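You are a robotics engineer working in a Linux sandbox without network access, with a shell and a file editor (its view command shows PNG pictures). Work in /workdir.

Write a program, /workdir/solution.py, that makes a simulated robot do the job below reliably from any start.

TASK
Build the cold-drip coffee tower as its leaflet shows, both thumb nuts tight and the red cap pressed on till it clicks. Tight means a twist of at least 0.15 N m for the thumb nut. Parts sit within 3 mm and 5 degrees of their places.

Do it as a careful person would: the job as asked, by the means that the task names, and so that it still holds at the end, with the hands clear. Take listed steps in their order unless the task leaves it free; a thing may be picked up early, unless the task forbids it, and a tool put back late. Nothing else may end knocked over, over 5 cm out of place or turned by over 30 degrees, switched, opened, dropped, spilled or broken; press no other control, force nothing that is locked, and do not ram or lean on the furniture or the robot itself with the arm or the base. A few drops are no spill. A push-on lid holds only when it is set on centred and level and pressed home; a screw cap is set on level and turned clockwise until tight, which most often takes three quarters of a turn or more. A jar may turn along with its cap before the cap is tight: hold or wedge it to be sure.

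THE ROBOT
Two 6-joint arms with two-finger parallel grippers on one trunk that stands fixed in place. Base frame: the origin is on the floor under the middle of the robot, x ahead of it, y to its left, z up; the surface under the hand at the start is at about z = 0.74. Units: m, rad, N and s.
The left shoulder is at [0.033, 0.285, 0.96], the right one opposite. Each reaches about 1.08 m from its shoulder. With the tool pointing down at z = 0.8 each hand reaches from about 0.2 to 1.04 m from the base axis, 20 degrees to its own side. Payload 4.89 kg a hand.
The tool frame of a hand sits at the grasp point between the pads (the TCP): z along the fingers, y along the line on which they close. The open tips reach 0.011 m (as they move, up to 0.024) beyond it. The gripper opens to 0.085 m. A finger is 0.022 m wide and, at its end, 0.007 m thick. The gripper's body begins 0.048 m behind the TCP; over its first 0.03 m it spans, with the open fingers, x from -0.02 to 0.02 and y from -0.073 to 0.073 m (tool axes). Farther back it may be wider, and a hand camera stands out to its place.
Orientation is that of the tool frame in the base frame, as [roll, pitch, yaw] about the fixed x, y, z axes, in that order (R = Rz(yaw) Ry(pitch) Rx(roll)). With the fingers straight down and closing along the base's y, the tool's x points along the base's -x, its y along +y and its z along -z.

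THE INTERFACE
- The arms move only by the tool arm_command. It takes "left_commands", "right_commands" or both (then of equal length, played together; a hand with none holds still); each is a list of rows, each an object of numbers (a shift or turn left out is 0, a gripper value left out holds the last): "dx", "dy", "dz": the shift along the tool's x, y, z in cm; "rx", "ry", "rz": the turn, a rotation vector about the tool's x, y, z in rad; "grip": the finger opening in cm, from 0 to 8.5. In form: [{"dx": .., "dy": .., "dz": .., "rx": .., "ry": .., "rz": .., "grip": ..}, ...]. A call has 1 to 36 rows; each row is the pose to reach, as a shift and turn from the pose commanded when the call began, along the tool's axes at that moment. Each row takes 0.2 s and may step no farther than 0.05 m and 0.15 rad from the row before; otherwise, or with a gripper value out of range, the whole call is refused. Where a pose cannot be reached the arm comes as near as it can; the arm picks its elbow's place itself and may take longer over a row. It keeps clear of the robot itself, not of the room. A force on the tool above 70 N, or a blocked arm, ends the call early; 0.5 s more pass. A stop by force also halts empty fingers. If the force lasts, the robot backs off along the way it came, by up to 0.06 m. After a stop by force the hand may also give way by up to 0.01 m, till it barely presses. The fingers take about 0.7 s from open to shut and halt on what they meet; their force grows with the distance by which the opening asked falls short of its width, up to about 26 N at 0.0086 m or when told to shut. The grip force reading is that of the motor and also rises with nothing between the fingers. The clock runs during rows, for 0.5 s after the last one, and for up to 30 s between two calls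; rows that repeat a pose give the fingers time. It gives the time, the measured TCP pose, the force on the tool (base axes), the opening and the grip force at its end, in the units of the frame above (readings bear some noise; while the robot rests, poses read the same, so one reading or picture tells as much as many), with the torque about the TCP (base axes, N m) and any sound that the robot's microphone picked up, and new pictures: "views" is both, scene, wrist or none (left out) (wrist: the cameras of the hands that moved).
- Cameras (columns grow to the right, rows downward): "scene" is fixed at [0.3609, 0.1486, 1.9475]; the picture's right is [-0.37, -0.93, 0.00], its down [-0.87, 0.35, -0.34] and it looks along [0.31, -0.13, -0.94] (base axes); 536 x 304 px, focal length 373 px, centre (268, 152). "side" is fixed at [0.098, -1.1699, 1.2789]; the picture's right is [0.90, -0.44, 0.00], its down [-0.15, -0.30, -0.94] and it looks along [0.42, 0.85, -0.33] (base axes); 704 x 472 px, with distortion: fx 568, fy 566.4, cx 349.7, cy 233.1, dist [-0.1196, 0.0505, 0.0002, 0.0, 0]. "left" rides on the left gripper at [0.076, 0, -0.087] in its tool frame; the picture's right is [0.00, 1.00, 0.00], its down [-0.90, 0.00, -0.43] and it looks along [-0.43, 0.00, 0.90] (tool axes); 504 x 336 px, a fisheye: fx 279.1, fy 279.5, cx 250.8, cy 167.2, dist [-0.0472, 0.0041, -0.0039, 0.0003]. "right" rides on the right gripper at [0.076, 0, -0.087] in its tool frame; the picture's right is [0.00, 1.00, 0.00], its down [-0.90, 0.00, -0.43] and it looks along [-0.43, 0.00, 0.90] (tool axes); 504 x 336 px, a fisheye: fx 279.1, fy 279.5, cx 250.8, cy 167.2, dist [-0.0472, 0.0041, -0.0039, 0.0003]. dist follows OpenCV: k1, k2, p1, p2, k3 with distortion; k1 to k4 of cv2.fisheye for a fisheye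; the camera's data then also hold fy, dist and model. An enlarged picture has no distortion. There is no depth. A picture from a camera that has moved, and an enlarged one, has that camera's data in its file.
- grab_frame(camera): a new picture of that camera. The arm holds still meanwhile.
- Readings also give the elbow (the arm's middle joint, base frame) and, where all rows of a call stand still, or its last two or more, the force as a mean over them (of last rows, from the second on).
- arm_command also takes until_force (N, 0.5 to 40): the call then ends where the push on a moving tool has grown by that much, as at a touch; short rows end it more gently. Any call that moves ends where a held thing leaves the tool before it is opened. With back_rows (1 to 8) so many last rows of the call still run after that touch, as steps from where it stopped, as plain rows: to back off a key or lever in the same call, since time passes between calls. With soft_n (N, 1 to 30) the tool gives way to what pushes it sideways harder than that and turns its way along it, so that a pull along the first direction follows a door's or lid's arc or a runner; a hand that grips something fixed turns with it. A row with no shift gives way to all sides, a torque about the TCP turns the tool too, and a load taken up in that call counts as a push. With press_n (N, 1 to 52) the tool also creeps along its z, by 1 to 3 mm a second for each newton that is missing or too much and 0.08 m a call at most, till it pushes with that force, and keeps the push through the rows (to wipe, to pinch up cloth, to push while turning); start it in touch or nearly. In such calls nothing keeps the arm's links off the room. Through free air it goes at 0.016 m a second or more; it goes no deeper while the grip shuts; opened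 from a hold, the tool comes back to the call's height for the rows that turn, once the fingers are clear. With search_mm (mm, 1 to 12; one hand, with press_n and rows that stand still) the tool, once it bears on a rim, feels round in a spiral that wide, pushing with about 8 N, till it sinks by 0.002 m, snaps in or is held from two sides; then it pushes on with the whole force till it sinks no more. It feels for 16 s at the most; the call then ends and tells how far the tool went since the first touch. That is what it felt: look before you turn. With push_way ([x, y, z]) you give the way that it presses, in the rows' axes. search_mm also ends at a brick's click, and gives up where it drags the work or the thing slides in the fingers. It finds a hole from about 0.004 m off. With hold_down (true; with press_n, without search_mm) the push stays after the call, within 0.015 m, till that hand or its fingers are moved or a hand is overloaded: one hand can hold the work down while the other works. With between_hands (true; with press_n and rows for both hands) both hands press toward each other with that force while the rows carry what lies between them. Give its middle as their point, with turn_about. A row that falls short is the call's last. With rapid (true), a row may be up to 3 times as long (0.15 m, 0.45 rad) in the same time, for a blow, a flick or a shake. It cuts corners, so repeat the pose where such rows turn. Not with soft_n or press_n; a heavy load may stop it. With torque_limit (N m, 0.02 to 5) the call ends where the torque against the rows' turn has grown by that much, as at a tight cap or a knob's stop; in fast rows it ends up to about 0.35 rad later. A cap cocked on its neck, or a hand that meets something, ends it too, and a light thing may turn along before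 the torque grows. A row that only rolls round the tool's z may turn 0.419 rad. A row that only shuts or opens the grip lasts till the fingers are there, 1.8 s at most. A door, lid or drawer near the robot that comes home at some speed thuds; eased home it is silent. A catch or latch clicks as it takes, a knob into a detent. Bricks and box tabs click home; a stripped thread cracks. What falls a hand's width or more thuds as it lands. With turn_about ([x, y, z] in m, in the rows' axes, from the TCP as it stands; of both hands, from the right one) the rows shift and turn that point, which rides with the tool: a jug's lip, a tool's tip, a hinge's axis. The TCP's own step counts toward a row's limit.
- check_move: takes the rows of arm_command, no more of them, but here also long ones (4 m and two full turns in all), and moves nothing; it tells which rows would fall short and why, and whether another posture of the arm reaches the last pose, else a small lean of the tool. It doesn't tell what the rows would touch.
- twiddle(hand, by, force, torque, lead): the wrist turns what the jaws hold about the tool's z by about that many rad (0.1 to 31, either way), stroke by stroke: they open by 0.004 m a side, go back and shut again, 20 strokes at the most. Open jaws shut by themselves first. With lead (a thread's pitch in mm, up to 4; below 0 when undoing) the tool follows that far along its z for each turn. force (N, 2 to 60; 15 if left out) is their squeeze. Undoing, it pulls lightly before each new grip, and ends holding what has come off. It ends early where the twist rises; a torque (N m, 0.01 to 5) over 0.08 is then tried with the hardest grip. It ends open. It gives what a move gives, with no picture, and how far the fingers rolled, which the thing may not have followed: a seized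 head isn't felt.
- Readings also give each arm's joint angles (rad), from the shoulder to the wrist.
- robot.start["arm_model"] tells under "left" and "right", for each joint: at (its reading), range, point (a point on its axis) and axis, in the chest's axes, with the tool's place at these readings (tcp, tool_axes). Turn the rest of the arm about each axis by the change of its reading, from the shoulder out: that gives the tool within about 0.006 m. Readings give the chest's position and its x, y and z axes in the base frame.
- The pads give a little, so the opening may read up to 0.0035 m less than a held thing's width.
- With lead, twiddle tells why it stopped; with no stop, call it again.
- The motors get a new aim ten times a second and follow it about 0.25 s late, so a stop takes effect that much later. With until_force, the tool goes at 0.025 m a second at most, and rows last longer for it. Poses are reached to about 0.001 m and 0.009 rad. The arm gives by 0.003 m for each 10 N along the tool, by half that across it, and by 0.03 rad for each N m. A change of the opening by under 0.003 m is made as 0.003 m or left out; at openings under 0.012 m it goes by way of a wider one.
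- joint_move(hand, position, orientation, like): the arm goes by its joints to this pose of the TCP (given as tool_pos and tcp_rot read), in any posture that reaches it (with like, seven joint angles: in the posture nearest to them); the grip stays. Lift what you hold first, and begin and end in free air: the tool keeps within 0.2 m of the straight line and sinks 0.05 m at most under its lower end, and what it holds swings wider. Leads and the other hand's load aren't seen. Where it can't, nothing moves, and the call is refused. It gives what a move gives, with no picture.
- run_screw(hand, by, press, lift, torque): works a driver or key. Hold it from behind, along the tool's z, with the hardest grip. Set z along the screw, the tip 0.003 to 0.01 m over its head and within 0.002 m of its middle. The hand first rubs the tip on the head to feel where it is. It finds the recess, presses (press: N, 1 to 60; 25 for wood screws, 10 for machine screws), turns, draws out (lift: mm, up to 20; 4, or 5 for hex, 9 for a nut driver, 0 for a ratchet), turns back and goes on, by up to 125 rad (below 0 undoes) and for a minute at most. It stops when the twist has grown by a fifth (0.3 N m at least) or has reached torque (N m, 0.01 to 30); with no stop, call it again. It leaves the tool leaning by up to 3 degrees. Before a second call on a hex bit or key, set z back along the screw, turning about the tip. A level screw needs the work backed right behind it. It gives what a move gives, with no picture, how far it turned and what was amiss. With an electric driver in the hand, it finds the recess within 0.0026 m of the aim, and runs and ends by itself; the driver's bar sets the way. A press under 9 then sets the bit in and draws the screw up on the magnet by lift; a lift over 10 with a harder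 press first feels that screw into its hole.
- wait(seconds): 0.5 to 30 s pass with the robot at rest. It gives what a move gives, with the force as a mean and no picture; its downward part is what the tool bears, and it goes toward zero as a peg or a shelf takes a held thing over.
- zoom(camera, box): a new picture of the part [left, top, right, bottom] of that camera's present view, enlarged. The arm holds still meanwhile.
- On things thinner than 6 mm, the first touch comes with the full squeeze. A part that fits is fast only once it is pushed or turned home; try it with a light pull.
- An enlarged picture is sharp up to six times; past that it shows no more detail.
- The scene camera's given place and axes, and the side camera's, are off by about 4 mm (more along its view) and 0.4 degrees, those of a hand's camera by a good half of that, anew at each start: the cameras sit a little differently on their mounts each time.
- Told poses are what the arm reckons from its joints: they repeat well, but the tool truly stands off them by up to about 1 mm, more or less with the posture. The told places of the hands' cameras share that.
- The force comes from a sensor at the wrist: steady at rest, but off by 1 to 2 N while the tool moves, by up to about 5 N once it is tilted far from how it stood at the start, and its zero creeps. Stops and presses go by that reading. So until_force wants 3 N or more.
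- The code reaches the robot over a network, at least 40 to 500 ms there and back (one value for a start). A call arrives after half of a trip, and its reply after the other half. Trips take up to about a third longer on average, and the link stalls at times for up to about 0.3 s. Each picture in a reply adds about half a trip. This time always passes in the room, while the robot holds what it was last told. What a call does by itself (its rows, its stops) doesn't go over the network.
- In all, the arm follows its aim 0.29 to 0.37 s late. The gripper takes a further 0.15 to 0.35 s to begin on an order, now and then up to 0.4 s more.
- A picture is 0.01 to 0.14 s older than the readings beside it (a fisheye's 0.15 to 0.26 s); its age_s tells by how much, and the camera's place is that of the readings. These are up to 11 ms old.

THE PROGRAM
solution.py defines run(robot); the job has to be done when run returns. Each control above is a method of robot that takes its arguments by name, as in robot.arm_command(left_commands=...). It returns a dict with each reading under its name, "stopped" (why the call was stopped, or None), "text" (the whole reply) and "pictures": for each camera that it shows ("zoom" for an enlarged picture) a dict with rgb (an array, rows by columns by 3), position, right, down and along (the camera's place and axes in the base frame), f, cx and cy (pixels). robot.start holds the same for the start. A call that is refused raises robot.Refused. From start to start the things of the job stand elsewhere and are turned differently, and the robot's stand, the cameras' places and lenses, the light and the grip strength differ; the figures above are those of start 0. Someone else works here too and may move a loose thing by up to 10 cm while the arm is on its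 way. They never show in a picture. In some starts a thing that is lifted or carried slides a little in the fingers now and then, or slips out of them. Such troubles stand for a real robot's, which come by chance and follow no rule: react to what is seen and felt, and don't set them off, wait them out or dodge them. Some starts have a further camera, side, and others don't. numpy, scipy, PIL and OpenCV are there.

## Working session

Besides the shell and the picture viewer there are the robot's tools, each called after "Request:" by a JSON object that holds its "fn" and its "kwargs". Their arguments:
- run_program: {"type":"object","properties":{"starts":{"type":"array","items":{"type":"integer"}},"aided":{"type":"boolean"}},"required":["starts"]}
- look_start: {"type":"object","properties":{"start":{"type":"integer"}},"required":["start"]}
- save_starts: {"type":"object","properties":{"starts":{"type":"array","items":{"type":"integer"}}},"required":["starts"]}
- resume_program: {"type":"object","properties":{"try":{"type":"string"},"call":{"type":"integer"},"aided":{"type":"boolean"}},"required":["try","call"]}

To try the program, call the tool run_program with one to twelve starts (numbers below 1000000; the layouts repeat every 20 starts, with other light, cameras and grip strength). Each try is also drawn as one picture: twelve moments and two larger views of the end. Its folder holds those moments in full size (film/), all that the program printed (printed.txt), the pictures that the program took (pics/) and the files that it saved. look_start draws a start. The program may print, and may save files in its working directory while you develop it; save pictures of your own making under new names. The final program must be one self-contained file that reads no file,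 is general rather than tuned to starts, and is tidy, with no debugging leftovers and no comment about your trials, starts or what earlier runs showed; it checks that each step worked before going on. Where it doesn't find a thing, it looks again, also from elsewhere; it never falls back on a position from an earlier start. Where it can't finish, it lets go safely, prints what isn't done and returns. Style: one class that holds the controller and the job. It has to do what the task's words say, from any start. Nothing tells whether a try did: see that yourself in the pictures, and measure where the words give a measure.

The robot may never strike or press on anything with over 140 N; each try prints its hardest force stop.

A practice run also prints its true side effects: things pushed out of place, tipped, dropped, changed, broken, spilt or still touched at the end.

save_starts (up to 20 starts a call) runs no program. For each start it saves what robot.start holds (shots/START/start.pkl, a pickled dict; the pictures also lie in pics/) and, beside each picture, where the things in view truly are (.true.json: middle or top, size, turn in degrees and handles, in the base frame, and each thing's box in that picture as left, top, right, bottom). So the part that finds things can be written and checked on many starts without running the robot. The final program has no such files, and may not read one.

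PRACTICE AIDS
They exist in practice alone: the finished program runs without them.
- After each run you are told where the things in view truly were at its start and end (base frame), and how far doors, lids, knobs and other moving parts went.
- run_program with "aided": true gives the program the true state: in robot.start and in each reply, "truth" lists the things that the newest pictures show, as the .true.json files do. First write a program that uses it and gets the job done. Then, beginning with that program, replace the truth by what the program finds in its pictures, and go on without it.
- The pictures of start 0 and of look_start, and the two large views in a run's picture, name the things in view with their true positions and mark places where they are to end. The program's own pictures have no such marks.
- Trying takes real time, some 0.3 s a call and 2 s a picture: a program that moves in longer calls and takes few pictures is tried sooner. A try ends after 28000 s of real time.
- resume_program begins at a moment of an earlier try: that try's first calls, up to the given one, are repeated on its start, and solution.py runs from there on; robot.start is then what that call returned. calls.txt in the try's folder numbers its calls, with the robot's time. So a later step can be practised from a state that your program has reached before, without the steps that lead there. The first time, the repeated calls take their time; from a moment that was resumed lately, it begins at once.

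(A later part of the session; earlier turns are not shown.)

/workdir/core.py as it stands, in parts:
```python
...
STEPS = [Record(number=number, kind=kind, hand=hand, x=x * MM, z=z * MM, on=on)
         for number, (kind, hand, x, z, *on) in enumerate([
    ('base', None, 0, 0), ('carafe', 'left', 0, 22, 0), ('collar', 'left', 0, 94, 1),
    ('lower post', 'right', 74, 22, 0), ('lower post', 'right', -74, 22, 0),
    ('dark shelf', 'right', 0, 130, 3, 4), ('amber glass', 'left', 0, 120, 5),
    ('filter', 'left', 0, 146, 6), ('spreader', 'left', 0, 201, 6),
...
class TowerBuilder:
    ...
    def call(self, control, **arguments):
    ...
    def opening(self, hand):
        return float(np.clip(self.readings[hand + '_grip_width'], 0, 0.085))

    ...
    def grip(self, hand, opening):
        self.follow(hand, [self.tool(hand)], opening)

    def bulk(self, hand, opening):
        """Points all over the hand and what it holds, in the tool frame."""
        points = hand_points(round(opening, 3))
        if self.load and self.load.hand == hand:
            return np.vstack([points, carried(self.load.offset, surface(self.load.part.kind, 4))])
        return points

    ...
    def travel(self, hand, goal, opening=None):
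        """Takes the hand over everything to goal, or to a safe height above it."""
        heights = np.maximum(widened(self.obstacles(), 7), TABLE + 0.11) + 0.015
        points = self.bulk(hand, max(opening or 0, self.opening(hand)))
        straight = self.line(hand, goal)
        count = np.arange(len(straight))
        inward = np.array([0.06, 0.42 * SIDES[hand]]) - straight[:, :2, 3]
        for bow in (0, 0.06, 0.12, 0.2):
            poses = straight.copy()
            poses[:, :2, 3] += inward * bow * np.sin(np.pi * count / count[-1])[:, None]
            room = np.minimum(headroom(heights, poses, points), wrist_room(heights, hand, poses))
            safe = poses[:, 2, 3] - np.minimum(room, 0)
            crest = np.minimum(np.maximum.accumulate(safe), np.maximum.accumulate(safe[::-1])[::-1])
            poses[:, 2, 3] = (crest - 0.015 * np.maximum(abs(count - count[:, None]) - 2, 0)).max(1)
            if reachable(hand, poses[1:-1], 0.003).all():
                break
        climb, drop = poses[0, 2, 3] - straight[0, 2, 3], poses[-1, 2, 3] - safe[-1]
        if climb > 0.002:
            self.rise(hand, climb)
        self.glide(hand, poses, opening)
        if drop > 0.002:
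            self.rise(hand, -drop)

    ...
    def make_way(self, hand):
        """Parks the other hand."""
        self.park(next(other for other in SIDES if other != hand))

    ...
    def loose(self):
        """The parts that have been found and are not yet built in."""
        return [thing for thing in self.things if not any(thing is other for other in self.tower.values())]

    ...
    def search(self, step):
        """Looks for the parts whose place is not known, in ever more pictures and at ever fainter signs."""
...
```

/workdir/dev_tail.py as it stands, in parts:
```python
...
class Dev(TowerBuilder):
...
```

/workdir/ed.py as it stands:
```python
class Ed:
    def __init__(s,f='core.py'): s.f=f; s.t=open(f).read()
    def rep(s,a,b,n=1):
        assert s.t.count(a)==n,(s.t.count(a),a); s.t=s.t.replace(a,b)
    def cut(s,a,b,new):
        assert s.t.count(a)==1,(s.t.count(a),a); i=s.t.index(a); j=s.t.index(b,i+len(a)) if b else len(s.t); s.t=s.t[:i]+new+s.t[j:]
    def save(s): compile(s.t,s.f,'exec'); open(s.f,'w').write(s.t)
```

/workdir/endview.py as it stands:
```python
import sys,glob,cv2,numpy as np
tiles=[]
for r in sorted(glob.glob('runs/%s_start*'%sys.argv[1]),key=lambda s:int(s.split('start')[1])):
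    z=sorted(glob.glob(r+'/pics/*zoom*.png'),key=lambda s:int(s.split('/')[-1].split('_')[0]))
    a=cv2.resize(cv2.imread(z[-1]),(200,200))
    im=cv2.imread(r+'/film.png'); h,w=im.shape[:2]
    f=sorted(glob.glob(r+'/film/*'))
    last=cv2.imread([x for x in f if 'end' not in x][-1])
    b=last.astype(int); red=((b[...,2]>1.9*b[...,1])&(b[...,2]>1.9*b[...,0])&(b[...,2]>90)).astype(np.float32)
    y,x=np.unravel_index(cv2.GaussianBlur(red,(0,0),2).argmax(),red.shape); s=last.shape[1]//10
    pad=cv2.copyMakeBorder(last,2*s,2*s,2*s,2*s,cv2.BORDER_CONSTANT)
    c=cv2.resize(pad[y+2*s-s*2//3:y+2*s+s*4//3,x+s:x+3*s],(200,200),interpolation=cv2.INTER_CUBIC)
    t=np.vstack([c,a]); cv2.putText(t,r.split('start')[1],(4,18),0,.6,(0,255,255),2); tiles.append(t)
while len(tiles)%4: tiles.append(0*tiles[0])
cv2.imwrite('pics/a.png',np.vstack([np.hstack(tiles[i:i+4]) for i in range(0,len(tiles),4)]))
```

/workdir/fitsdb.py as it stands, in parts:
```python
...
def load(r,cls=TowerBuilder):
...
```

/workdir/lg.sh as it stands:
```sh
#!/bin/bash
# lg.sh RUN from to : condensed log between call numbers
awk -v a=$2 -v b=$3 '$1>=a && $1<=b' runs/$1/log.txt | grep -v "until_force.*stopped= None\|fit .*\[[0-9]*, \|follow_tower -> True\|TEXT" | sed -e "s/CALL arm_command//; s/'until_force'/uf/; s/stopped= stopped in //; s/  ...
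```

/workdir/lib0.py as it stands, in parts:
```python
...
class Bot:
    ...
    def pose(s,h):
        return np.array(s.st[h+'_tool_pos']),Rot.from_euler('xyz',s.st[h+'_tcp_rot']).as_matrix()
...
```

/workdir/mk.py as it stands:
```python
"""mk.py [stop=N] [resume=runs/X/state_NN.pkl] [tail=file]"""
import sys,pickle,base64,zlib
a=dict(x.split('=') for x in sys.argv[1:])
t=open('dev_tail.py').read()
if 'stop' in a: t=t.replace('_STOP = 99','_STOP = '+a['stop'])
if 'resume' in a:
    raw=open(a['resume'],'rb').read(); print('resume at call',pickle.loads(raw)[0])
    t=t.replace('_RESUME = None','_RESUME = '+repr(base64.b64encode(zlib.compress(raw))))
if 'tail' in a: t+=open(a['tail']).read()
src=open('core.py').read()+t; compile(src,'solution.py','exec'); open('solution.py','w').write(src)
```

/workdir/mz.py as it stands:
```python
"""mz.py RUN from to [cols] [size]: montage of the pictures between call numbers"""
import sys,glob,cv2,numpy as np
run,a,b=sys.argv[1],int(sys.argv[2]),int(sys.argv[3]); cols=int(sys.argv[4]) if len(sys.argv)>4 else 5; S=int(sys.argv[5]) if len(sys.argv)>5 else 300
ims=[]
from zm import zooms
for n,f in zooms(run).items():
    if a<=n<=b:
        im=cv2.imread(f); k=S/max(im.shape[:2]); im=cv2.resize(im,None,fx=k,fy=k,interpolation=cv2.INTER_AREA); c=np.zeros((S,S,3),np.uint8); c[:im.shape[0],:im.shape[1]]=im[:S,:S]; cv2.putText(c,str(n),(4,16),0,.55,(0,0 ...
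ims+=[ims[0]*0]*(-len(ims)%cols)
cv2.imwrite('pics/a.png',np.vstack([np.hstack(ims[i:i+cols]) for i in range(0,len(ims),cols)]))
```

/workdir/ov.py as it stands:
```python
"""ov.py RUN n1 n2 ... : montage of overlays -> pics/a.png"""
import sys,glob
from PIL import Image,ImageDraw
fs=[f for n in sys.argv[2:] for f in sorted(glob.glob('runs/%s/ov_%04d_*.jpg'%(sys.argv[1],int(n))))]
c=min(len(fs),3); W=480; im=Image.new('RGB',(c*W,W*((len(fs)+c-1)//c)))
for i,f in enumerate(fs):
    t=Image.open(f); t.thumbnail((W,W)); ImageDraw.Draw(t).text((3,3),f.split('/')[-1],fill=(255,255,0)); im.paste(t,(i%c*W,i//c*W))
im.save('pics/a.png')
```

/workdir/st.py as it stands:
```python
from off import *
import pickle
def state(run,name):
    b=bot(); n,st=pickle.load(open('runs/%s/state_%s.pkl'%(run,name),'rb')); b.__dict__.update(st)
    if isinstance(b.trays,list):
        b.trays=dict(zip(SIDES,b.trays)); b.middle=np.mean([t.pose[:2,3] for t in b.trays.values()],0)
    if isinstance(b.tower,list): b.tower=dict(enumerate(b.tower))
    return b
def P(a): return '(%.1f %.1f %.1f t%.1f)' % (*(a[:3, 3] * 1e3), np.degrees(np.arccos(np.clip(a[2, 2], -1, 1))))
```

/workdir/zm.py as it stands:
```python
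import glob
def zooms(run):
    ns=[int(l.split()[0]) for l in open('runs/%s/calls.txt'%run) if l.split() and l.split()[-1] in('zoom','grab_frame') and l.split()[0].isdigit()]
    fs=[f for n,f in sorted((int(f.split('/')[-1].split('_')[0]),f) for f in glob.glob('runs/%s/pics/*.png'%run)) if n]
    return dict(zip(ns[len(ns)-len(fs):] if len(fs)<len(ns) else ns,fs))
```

View /workdir/pics/b.png

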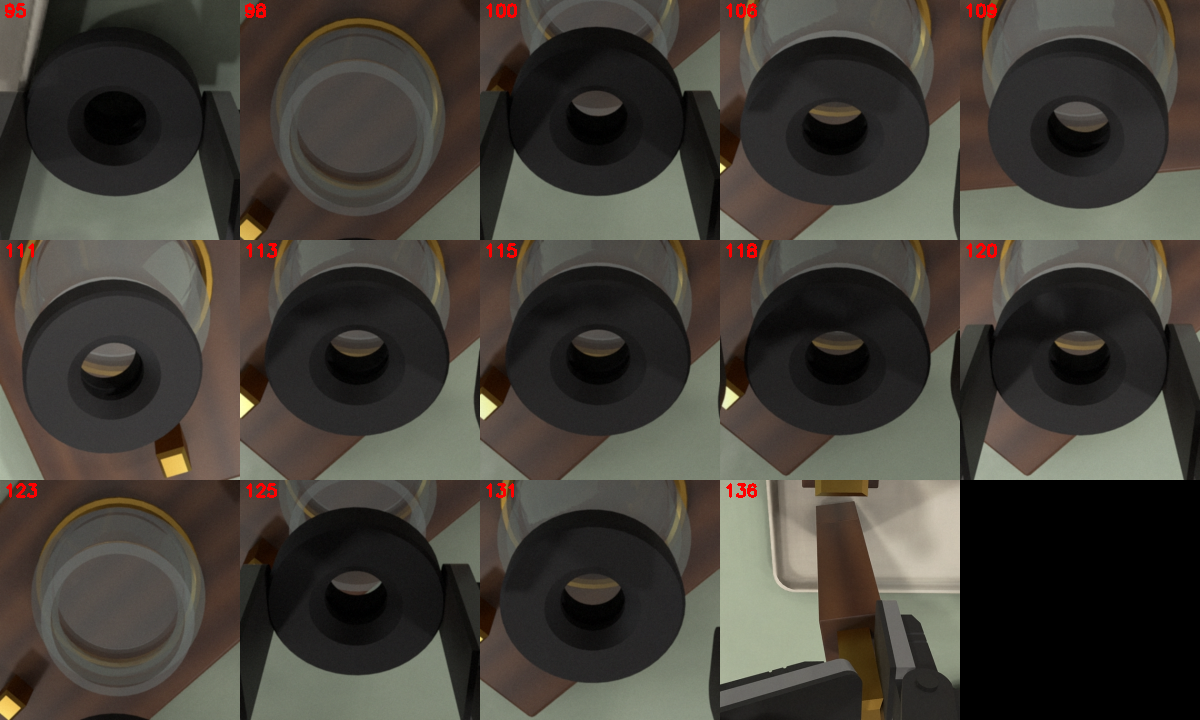

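View /workdir/pics/a.png

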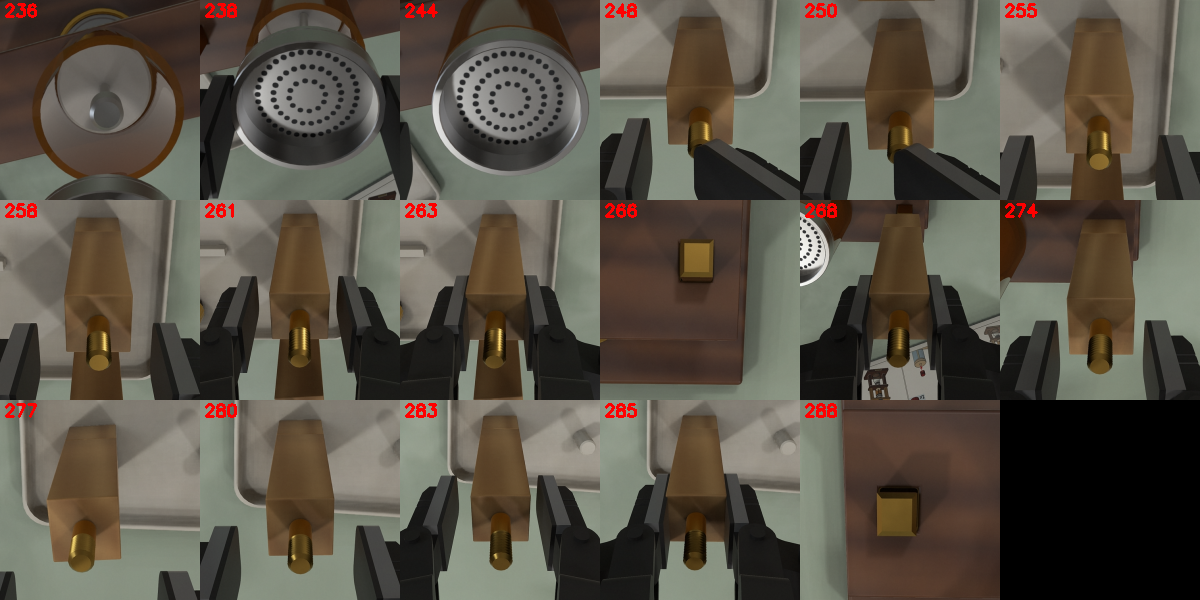

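```bash
cd /workdir
grep -H "TROUBLE" runs/02[2-9]_*/log.txt runs/030_*/log.txt | grep -E "in the way|not where|not close" | sed 's/runs.//; s/.log.txt//' | cut -c1-110
cat > tail_curl.py <<'E'


def run(robot):
    b = Dev(robot); b.f = open('log.txt', 'w'); b.fits = []; b.events = []; b.t0 = _time.time()
    b.n, state = _pickle.loads(_zlib.decompress(_b64.b64decode(_RESUME))); b.__dict__.update(state)
    ims = []
    def shot(tag):
        r = b.call('grab_frame', camera='right'); im = np.ascontiguousarray(r['pictures']['right']['rgb'][..., ::-1])
        cv2.putText(im, tag, (4, 20), 0, .7, (0, 0, 255), 2); ims.append(im)
        print(tag, b.readings['right_grip_width'], b.readings['right_grasp_force'], b.readings['right_tool_pos'])
    step = STEPS[9]
    plan = min((b.plan(step, p, 0) for p in b.loose() if p.kind == step.kind), key=lambda p: p.total)
    shot('parked')
    b.make_way('right'); shot('left parked')
    b.travel('right', plan.pose @ plan.grip.pose, plan.grip.opening); shot('travelled')
    b.call('wait', seconds=3.0); shot('waited')
    b.grip('right', 0.085); shot('opened')
    b.grip('right', 0.038); shot('38')
    cv2.imwrite('curl.png', np.vstack([np.hstack(ims[:3]), np.hstack(ims[3:])]))
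E
python mk.py resume=runs/030_start79/state_09.pkl tail=tail_curl.py
```

```text
022_start27: 291   597 TROUBLE it is not where it was seen ['fetch', 'pick', 'reach_for', 'look_again']
022_start28: 207   417 TROUBLE it is not where it was seen ['fetch', 'pick', 'reach_for', 'look_again']
022_start32: 391   794 TROUBLE something is in the way of the fingers ['fetch', 'pick', 'reach_for']
022_start32: 396   811 TROUBLE something is in the way of the fingers ['fetch', 'pick', 'reach_for']
022_start32: 401   828 TROUBLE something is in the way of the fingers ['fetch', 'pick', 'reach_for']
022_start32: 406   844 TROUBLE something is in the way of the fingers ['fetch', 'pick', 'reach_for']
022_start32: 411   861 TROUBLE something is in the way of the fingers ['fetch', 'pick', 'reach_for']
022_start32: 416   880 TROUBLE something is in the way of the fingers ['fetch', 'pick', 'reach_for']
022_start32: 421   897 TROUBLE something is in the way of the fingers ['fetch', 'pick', 'reach_for']
022_start32: 428   922 TROUBLE something is in the way of the fingers ['fetch', 'pick', 'reach_for']
022_start32: 433   940 TROUBLE something is in the way of the fingers ['fetch', 'pick', 'reach_for']
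022_start32: 438   958 TROUBLE something is in the way of the fingers ['fetch', 'pick', 'reach_for']
022_start33:  89   181 TROUBLE it is not where it was seen ['fetch', 'pick', 'reach_for', 'look_again']
022_start35: 529  1253 TROUBLE it is not where it was seen ['fetch', 'pick', 'reach_for', 'look_again']
022_start35: 577  1346 TROUBLE something is in the way of the fingers ['fetch', 'pick', 'reach_for']
022_start35: 606  1404 TROUBLE something is in the way of the fingers ['fetch', 'pick', 'reach_for']
022_start35: 616  1428 TROUBLE something is in the way of the fingers ['fetch', 'pick', 'reach_for']
022_start35: 641  1480 TROUBLE it is not where it was seen ['fetch', 'pick', 'reach_for', 'look_again']
022_start35: 690  1575 TROUBLE something is in the way of the fingers ['fetch', 'pick', 'reach_for']
022_start35: 719  1631 TROUBLE something is in the way of the fingers ['fetch', 'pick', 'reach_for']
022_start35: 749  1689 TROUBLE something is in the way of the fingers ['fetch', 'pick', 'reach_for']
023_start27: 295   603 TROUBLE it is not where it was seen ['fetch', 'pick', 'reach_for', 'look_again']
024_start40: 893  2360 TROUBLE it is not where it was seen ['fetch', '_pick2', 'pick', 'reach_for', 'look_agai
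024_start43: 241   517 TROUBLE something is in the way of the fingers ['fetch', '_pick2', 'pick', 'reach_for']
024_start43: 246   533 TROUBLE something is in the way of the fingers ['fetch', '_pick2', 'pick', 'reach_for']
024_start43: 251   570 TROUBLE something is in the way of the fingers ['fetch', '_pick2', 'pick', 'reach_for']
024_start43: 259   618 TROUBLE something is in the way of the fingers ['fetch', '_pick2', 'pick', 'reach_for']
024_start43: 264   659 TROUBLE something is in the way of the fingers ['fetch', '_pick2', 'pick', 'reach_for']
024_start43: 453  1159 TROUBLE something is in the way of the fingers ['fetch', '_pick2', 'pick', 'reach_for']
024_start49: 179   336 TROUBLE something is in the way of the fingers ['fetch', '_pick2', 'pick', 'reach_for']
024_start49: 188   361 TROUBLE something is in the way of the fingers ['fetch', '_pick2', 'pick', 'reach_for']
024_start49: 234   504 TROUBLE it is not where it was seen ['fetch', '_pick2', 'pick', 'reach_for', 'look_agai
025_start53: 121   248 TROUBLE it is not where it was seen ['fetch', '_pick2', 'pick', 'reach_for', 'look_agai
025_start53: 582  1338 TROUBLE something is in the way of the fingers ['fetch', '_pick2', 'pick', 'reach_for']
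025_start53: 587  1349 TROUBLE something is in the way of the fingers ['fetch', '_pick2', 'pick', 'reach_for']
025_start53: 592  1362 TROUBLE something is in the way of the fingers ['fetch', '_pick2', 'pick', 'reach_for']
025_start53: 597  1374 TROUBLE something is in the way of the fingers ['fetch', '_pick2', 'pick', 'reach_for']
025_start53: 604  1394 TROUBLE something is in the way of the fingers ['fetch', '_pick2', 'pick', 'reach_for']
025_start53: 609  1406 TROUBLE something is in the way of the fingers ['fetch', '_pick2', 'pick', 'reach_for']
025_start53: 614  1417 TROUBLE something is in the way of the fingers ['fetch', '_pick2', 'pick', 'reach_for']
025_start53: 619  1430 TROUBLE something is in the way of the fingers ['fetch', '_pick2', 'pick', 'reach_for']
025_start53: 625  1450 TROUBLE something is in the way of the fingers ['fetch', '_pick2', 'pick', 'reach_for']
025_start54:  90   159 TROUBLE it is not where it was seen ['fetch', '_pick2', 'pick', 'reach_for', 'look_agai
025_start56: 969  2470 TROUBLE it is not where it was seen ['fetch', '_pick2', 'pick', 'reach_for', 'look_agai
025_start57: 110   205 TROUBLE it is not where it was seen ['fetch', '_pick2', 'pick', 'reach_for', 'look_agai
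025_start58:  89   160 TROUBLE it is not where it was seen ['fetch', '_pick2', 'pick', 'reach_for', 'look_agai
025_start58:1043  2401 TROUBLE it is not where it was seen ['fetch', '_pick2', 'pick', 'reach_for', 'look_agai
025_start58:1453  3411 TROUBLE it is not where it was seen ['fetch', '_pick2', 'pick', 'reach_for', 'look_agai
026_start67: 159   270 TROUBLE it is not where it was seen ['fetch', 'pick', 'reach_for', 'look_again']
029_start70: 226   379 TROUBLE something is in the way of the fingers ['fetch', 'pick', 'reach_for']
029_start70: 443  1044 TROUBLE it is not where it was seen ['fetch', 'pick', 'reach_for', 'look_again']
029_start71: 445   788 TROUBLE the fingers did not close on it ['fetch', 'pick']
029_start74:  90   174 TROUBLE it is not where it was seen ['fetch', 'pick', 'reach_for', 'look_again']
030_start79: 253   407 TROUBLE something is in the way of the fingers ['fetch', 'pick', 'reach_for']
030_start80:  90   150 TROUBLE it is not where it was seen ['fetch', 'pick', 'reach_for', 'look_again']
resume at call 245
```

Request:
{"fn": "resume_program", "kwargs": {"try": "runs/030_start79", "call": 245, "aided": true}}

```text
start 79: the program ran to its end; ended at 408 s after 12 calls; force stops 0; side effects: none; picture: runs/034_start79/film.png
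truly, at the start (base frame, m): drip tower base middle [0.695, 0.0, 0.763], turned -79.0 degrees; small carafe middle [0.793, 0.378, 0.784], turned 26.0 degrees; drip collar middle [0.56, 0.245, 0.753], turned -90.0 degrees; lower post middle [0.79, -0.23, 0.815], turned -90.0 degrees; upper post middle [0.79, -0.35, 0.805], turned -90.0 degrees; lower post middle [0.79, -0.29, 0.815], turned -90.0 degrees; upper post middle [0.79, -0.41, 0.805], turned -90.0 degrees; dark shelf middle [0.71, -0.315, 0.758], turned -90.0 degrees; pale shelf middle [0.618, -0.315, 0.758], turned -90.0 degrees; amber grounds glass middle [0.778, 0.285, 0.788], turned -90.0 degrees; stone filter middle [0.636, 0.396, 0.773], turned 101.0 degrees; drip spreader middle [0.539, 0.472, 0.753], turned 50.0 degrees; blue water glass middle [0.68, 0.297, 0.795], turned -90.0 degrees; drip valve middle [0.725, 0.22, 0.809], turned -90.0 degrees; tank lid middle [0.585, 0.315, 0.753], turned -90.0 degrees; thumb nut middle [0.553, -0.208, 0.752], turned 165.0 degrees
truly, at the end (base frame, m): drip tower base middle [0.695, 0.0, 0.763], turned -79.0 degrees; small carafe middle [0.695, 0.0, 0.802], turned -8.0 degrees; drip collar middle [0.695, 0.0, 0.843], turned -142.0 degrees; lower post middle [0.681, 0.073, 0.833], turned -169.0 degrees; upper post middle [0.79, -0.35, 0.805], turned -90.0 degrees; lower post middle [0.709, -0.072, 0.833], turned -79.0 degrees; upper post middle [0.79, -0.41, 0.805], turned -91.0 degrees; dark shelf middle [0.696, 0.001, 0.876], turned -79.0 degrees; pale shelf middle [0.618, -0.315, 0.758], turned -90.0 degrees; amber grounds glass middle [0.695, 0.0, 0.904], turned -109.0 degrees; stone filter middle [0.695, 0.0, 0.915], turned 67.0 degrees; drip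 spreader middle [0.696, 0.0, 0.951], turned 1.0 degrees; blue water glass middle [0.68, 0.297, 0.795], turned -90.0 degrees; drip valve middle [0.725, 0.22, 0.809], turned -90.0 degrees; tank lid middle [0.585, 0.315, 0.753], turned -90.0 degrees; thumb nut middle [0.553, -0.208, 0.752], turned 165.0 degrees
parked 0.0852 0.1 [0.4488, -0.4493, 1.0988]
left parked 0.0852 0.1 [0.4488, -0.4492, 1.0988]
travelled 0.0412 1.0 [0.7891, -0.4093, 0.8785]
waited 0.0412 0.4 [0.7894, -0.4093, 0.878]
opened 0.0852 0.1 [0.7886, -0.4094, 0.8766]
38 0.0384 0.1 [0.7886, -0.4094, 0.8767]
```

View /workdir/runs/034_start79/curl.png

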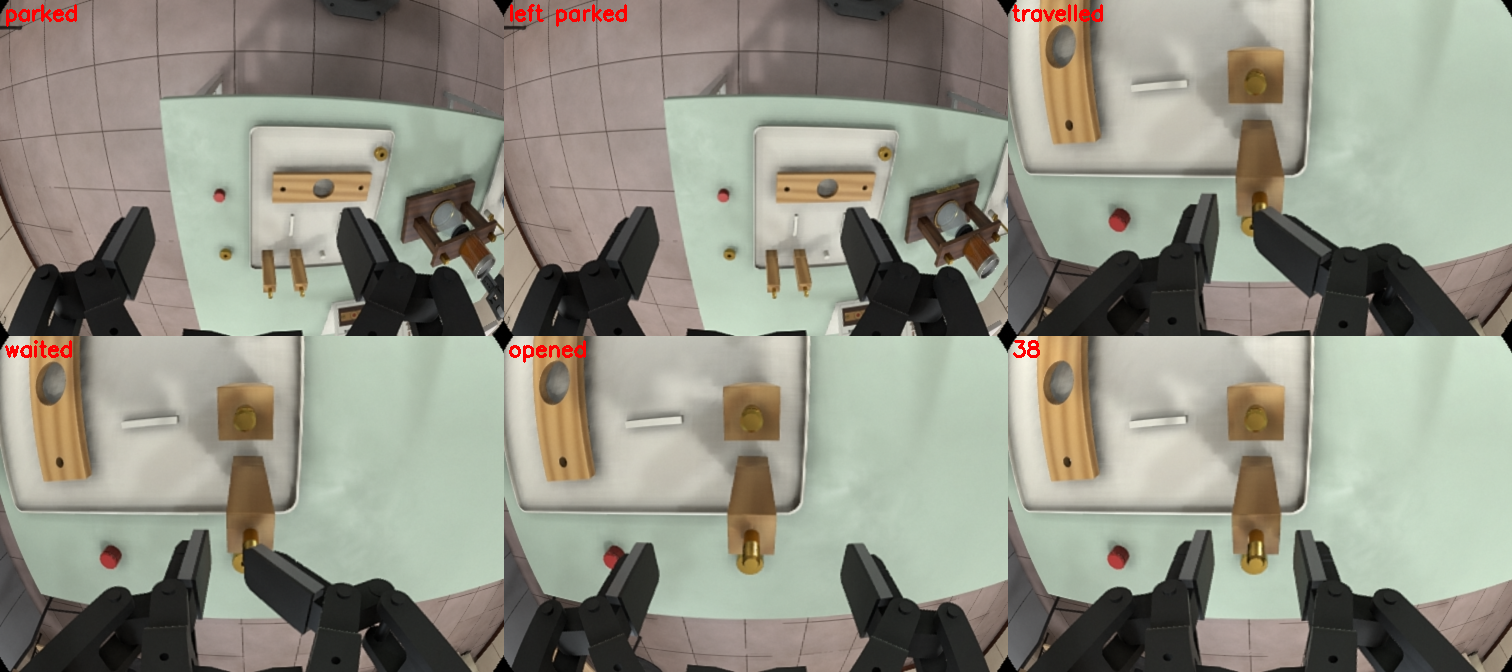

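```bash
cd /workdir && python - <<'E'
from ed import Ed
e=Ed('core.py')
e.rep("""        points = self.bulk(hand, max(opening or 0, self.opening(hand)))
""","""        # The fingers may be at either opening on the way, and reach lower at the narrower one.
        points = np.vstack([self.bulk(hand, width) for width in (self.opening(hand), opening) if width is not None])
""")
e.save()
E
python mk.py resume=runs/030_start79/state_09.pkl tail=tail_curl.py
```

```text
resume at call 245
```

Request:
{"fn": "resume_program", "kwargs": {"try": "runs/030_start79", "call": 245, "aided": true}}

```text
start 79: the program ran to its end; ended at 408 s after 12 calls; force stops 0; side effects: none; picture: runs/035_start79/film.png
truly, at the start (base frame, m): drip tower base middle [0.695, 0.0, 0.763], turned -79.0 degrees; small carafe middle [0.793, 0.378, 0.784], turned 26.0 degrees; drip collar middle [0.56, 0.245, 0.753], turned -90.0 degrees; lower post middle [0.79, -0.23, 0.815], turned -90.0 degrees; upper post middle [0.79, -0.35, 0.805], turned -90.0 degrees; lower post middle [0.79, -0.29, 0.815], turned -90.0 degrees; upper post middle [0.79, -0.41, 0.805], turned -90.0 degrees; dark shelf middle [0.71, -0.315, 0.758], turned -90.0 degrees; pale shelf middle [0.618, -0.315, 0.758], turned -90.0 degrees; amber grounds glass middle [0.778, 0.285, 0.788], turned -90.0 degrees; stone filter middle [0.636, 0.396, 0.773], turned 101.0 degrees; drip spreader middle [0.539, 0.472, 0.753], turned 50.0 degrees; blue water glass middle [0.68, 0.297, 0.795], turned -90.0 degrees; drip valve middle [0.725, 0.22, 0.809], turned -90.0 degrees; tank lid middle [0.585, 0.315, 0.753], turned -90.0 degrees; thumb nut middle [0.553, -0.208, 0.752], turned 165.0 degrees
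truly, at the end (base frame, m): drip tower base middle [0.695, 0.0, 0.763], turned -79.0 degrees; small carafe middle [0.695, 0.0, 0.802], turned -8.0 degrees; drip collar middle [0.695, 0.0, 0.843], turned -142.0 degrees; lower post middle [0.681, 0.073, 0.833], turned -169.0 degrees; upper post middle [0.79, -0.35, 0.805], turned -90.0 degrees; lower post middle [0.709, -0.072, 0.833], turned -79.0 degrees; upper post middle [0.79, -0.41, 0.805], turned -90.0 degrees; dark shelf middle [0.696, 0.001, 0.876], turned -79.0 degrees; pale shelf middle [0.618, -0.315, 0.758], turned -90.0 degrees; amber grounds glass middle [0.695, 0.0, 0.904], turned -109.0 degrees; drip spreader middle [0.696, 0.0, 0.951], turned 1.0 degrees; blue water glass middle [0.68, 0.297, 0.795], turned -90.0 degrees; drip valve middle [0.725, 0.22, 0.809], turned -90.0 degrees; tank lid middle [0.585, 0.315, 0.753], turned -90.0 degrees; thumb nut middle [0.553, -0.208, 0.752], turned 165.0 degrees; thumb nut middle [0.787, -0.499, 0.748], turned 67.0 degrees
parked 0.0852 0.1 [0.4487, -0.4494, 1.099]
left parked 0.0852 0.0 [0.4488, -0.4493, 1.099]
travelled 0.0376 0.2 [0.7884, -0.4089, 0.9059]
waited 0.0376 0.0 [0.7884, -0.4087, 0.9059]
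opened 0.0852 0.1 [0.7884, -0.4088, 0.9059]
38 0.038 0.0 [0.7884, -0.4088, 0.9059]
```

```bash
cd /workdir && cat > knocks.py <<'E'
import re,glob,sys,numpy as np
for f in sorted(sum([glob.glob('runs/%s_*/log.txt'%p) for p in sys.argv[1:]],[])):
    first=False; out=[]; tried=0
    for l in open(f):
        m=re.search(r'=== STEP (\d+) (.*) (\d+)$',l)
        if m: step,tried=int(m[1]),int(m[3]); first=step>0; kind=m[2]; continue
        m=re.search(r'^ *(\d+) +\d+ +fit (.*) \[\d+\] q(\S+) \[(.*)\|(.*)\] \(',l)
        if m and first and m[2]==kind:
            first=False; d=np.array(m[4].split(),float); r=np.array(m[5].split(),float)
            if tried==0 and (np.hypot(*d[:2])>2.8 or np.hypot(*r[:2])>1.6 or abs(r[2])>2): out.append('%s@%s q%s [%s|%s]'%(m[2],m[1],m[3],m[4],m[5]))
    if out: print(f[5:-8],'; '.join(out))
E
python knocks.py 026 029 030; python ov.py 029_start70 222 224 2>/dev/null; ./lg.sh 029_start70 215 232 170
```

```text
026_start61 lower post@111 q1.00 [0.8 0.2 -0.1|0.1 0.1 2.1]; upper post@250 q0.96 [-0.0 0.4 -1.1|0.0 -0.0 -3.1]; lid@470 q0.94 [0.5 -0.2 -0.9|-1.8 -0.7 1.0]
026_start67 upper post@280 q0.89 [-0.1 0.2 -0.1|-1.4 1.1 -1.3]
026_start68 spreader@223 q0.72 [0.6 -1.9 -0.7|-5.4 0.4 -0.1]
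029_start69 lid@536 q0.91 [0.3 -0.5 0.0|-0.4 -1.7 -0.1]
029_start70 spreader@224 q0.75 [-0.4 -1.7 -1.6|-3.4 0.4 -0.5]; blue glass@443 q0.08 [-5.9 1.6 0.3|0.0 0.0 0.0]
029_start73 cap@578 q0.73 [-0.1 0.4 1.8|1.1 -2.1 -0.2]
029_start74 spreader@252 q0.77 [0.6 -0.1 -1.2|-1.9 0.3 -0.2]
029_start75 spreader@237 q0.77 [-0.4 0.3 -0.7|0.6 2.7 -0.1]
029_start76 lid@481 q0.90 [-0.2 -0.3 -1.1|-1.2 -1.2 -0.1]
030_start77 lower post@110 q1.00 [0.1 -0.0 0.0|-0.0 0.1 4.2]
030_start79 spreader@224 q0.74 [0.8 0.1 -0.7|-2.6 0.1 -0.0]; upper post@249 q0.78 [0.5 0.8 0.0|-0.0 1.3 -3.4]; nut@327 q0.87 [0.6 -1.1 0.8|-2.4 -0.4 -0.0]
030_start80 pale shelf@320 q0.87 [0.2 1.2 2.9|5.6 -1.2 -0.2]
030_start81 lid@465 q0.92 [0.0 -0.9 -0.7|-2.2 -0.2 0.1]
030_start82 nut@425 q0.76 [-0.6 -0.4 0.8|-1.8 0.6 0.0]
030_start83 nut@394 q0.77 [-0.0 -0.6 0.5|-1.6 0.1 -0.0]
030_start84 cap@533 q0.85 [-0.4 0.2 -0.1|0.2 1.8 0.0]
 215 356 fit filter [215] q0.87 [-0.1 -0.0 -0.6|0.0 -0.0 -0.0] (700.2 22.8 967.2 t0.2) err [ 0.3 -1.2 0.2]
 215 356 inspect -> (True, '(-0.7 -0.3 73.4 t179.7)', ([-0. , -0.3])) 
 219 367 {uf: 4.5} row 7 (left hand): TOUCH (700.1 22.6 960.1 t179.7) F [-0.2 -0.3 1.8] w 12.6 
 219 367 place -> [0.2 -0.4 0.7|-0.1 0.1 -104.8] 
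 220 368 grip -> 19.2 asked 18.0 force 0.1 
 222 370 fit filter [222] q0.93 [0.1 0.1 0.2|0.0 -0.2 -0.1] (700.3 21.8 886.8 t0.1) err [ 0.3 -1.3 0.8]
 222 370 verify -> [0.3 -0.3 0.8|0.2 -0.0 -104.9] 
 222 370 === STEP 8 spreader 0
 222 370 plan -> total 0.0 left direct True cost 0.0 grip (0.0 0.0 29.8 t180.0) open 70 heading 15 
 224 374 fit spreader [224] q0.75 [-0.4 -1.7 -1.6|-3.4 0.4 -0.5] (787.9 521.0 742.3 t5.8) err [ 0.9 -0. -0.7]
 224 374 fit spreader [224] q0.75 [0.0 -0.0 -0.1|-0.1 -0.0 0.4] (787.9 521.0 742.2 t5.9) err [ 0.9 -0. -0.8]
 226 379 {uf: 4.5} row 9 (left hand): TOUCH (788.3 524.6 857.0 t174.2) F [ 0.2 -0.1 0.3] w 69.9 
 226 379 TROUBLE something is in the way of the fingers ['fetch', 'pick', 'reach_for']
 226 379 === STEP 8 spreader 1
 226 379 plan -> total 0.1 left direct True cost 0.0 grip (0.0 0.0 29.8 t180.0) open 70 heading 45 
 229 382 fit spreader [229] q0.73 [0.1 0.0 0.1|-0.0 -0.0 0.7] (788.0 521.0 742.3 t5.9) err [ 1. -0. -0.7]
 229 382 fit spreader [229] q0.73 [0.0 -0.0 -0.0|-0.1 -0.0 0.3] (788.0 521.0 742.3 t6.0) err [ 1. -0. -0.8]
```

```bash
cd /workdir && python - <<'E'
from st import *
b=state('029_start70','08')
for t in b.loose():
    if t.pose[1,3]>0.2: print(t.kind,P(t.pose))
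sp=[t for t in b.loose() if t.kind=='spreader'][0]
import pickle
fits=[f for f in pickle.load(open('runs/029_start70/fits.pkl','rb')) if f['n']==224]
print(P(fits[0]['tool']),np.round(fits[0]['tool'][:3,:3],2))
E
python mz.py 029_start70 222 236 4 300; ls runs/029_start70/film
```

```text
blue glass (795.2 393.9 744.5 t0.1)
spreader (788.3 522.6 743.9 t2.5)
valve (826.0 270.0 744.7 t0.1)
lid (683.0 426.5 745.5 t0.1)
(790.0 523.1 881.4 t177.3) [[-0.97 -0.26  0.01]
 [-0.26  0.97 -0.05]
 [ 0.   -0.05 -1.  ]]
00_0s.png
01_36s.png
02_79s.png
03_131s.png
04_191s.png
05_267s.png
06_370s.png
07_511s.png
08_779s.png
09_956s.png
10_1132s.png
11_1265s.png
```

View /workdir/pics/a.png

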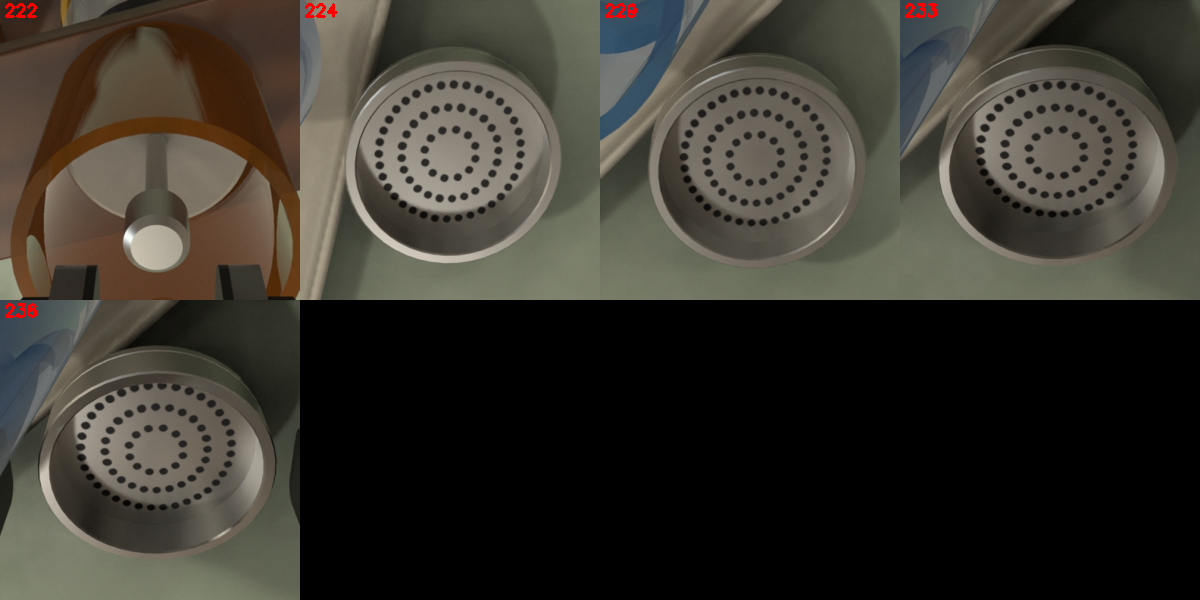

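```bash
cd /workdir && cp core.py core_v12.py && cp core.py solution.py
```

```text
(no output)
```

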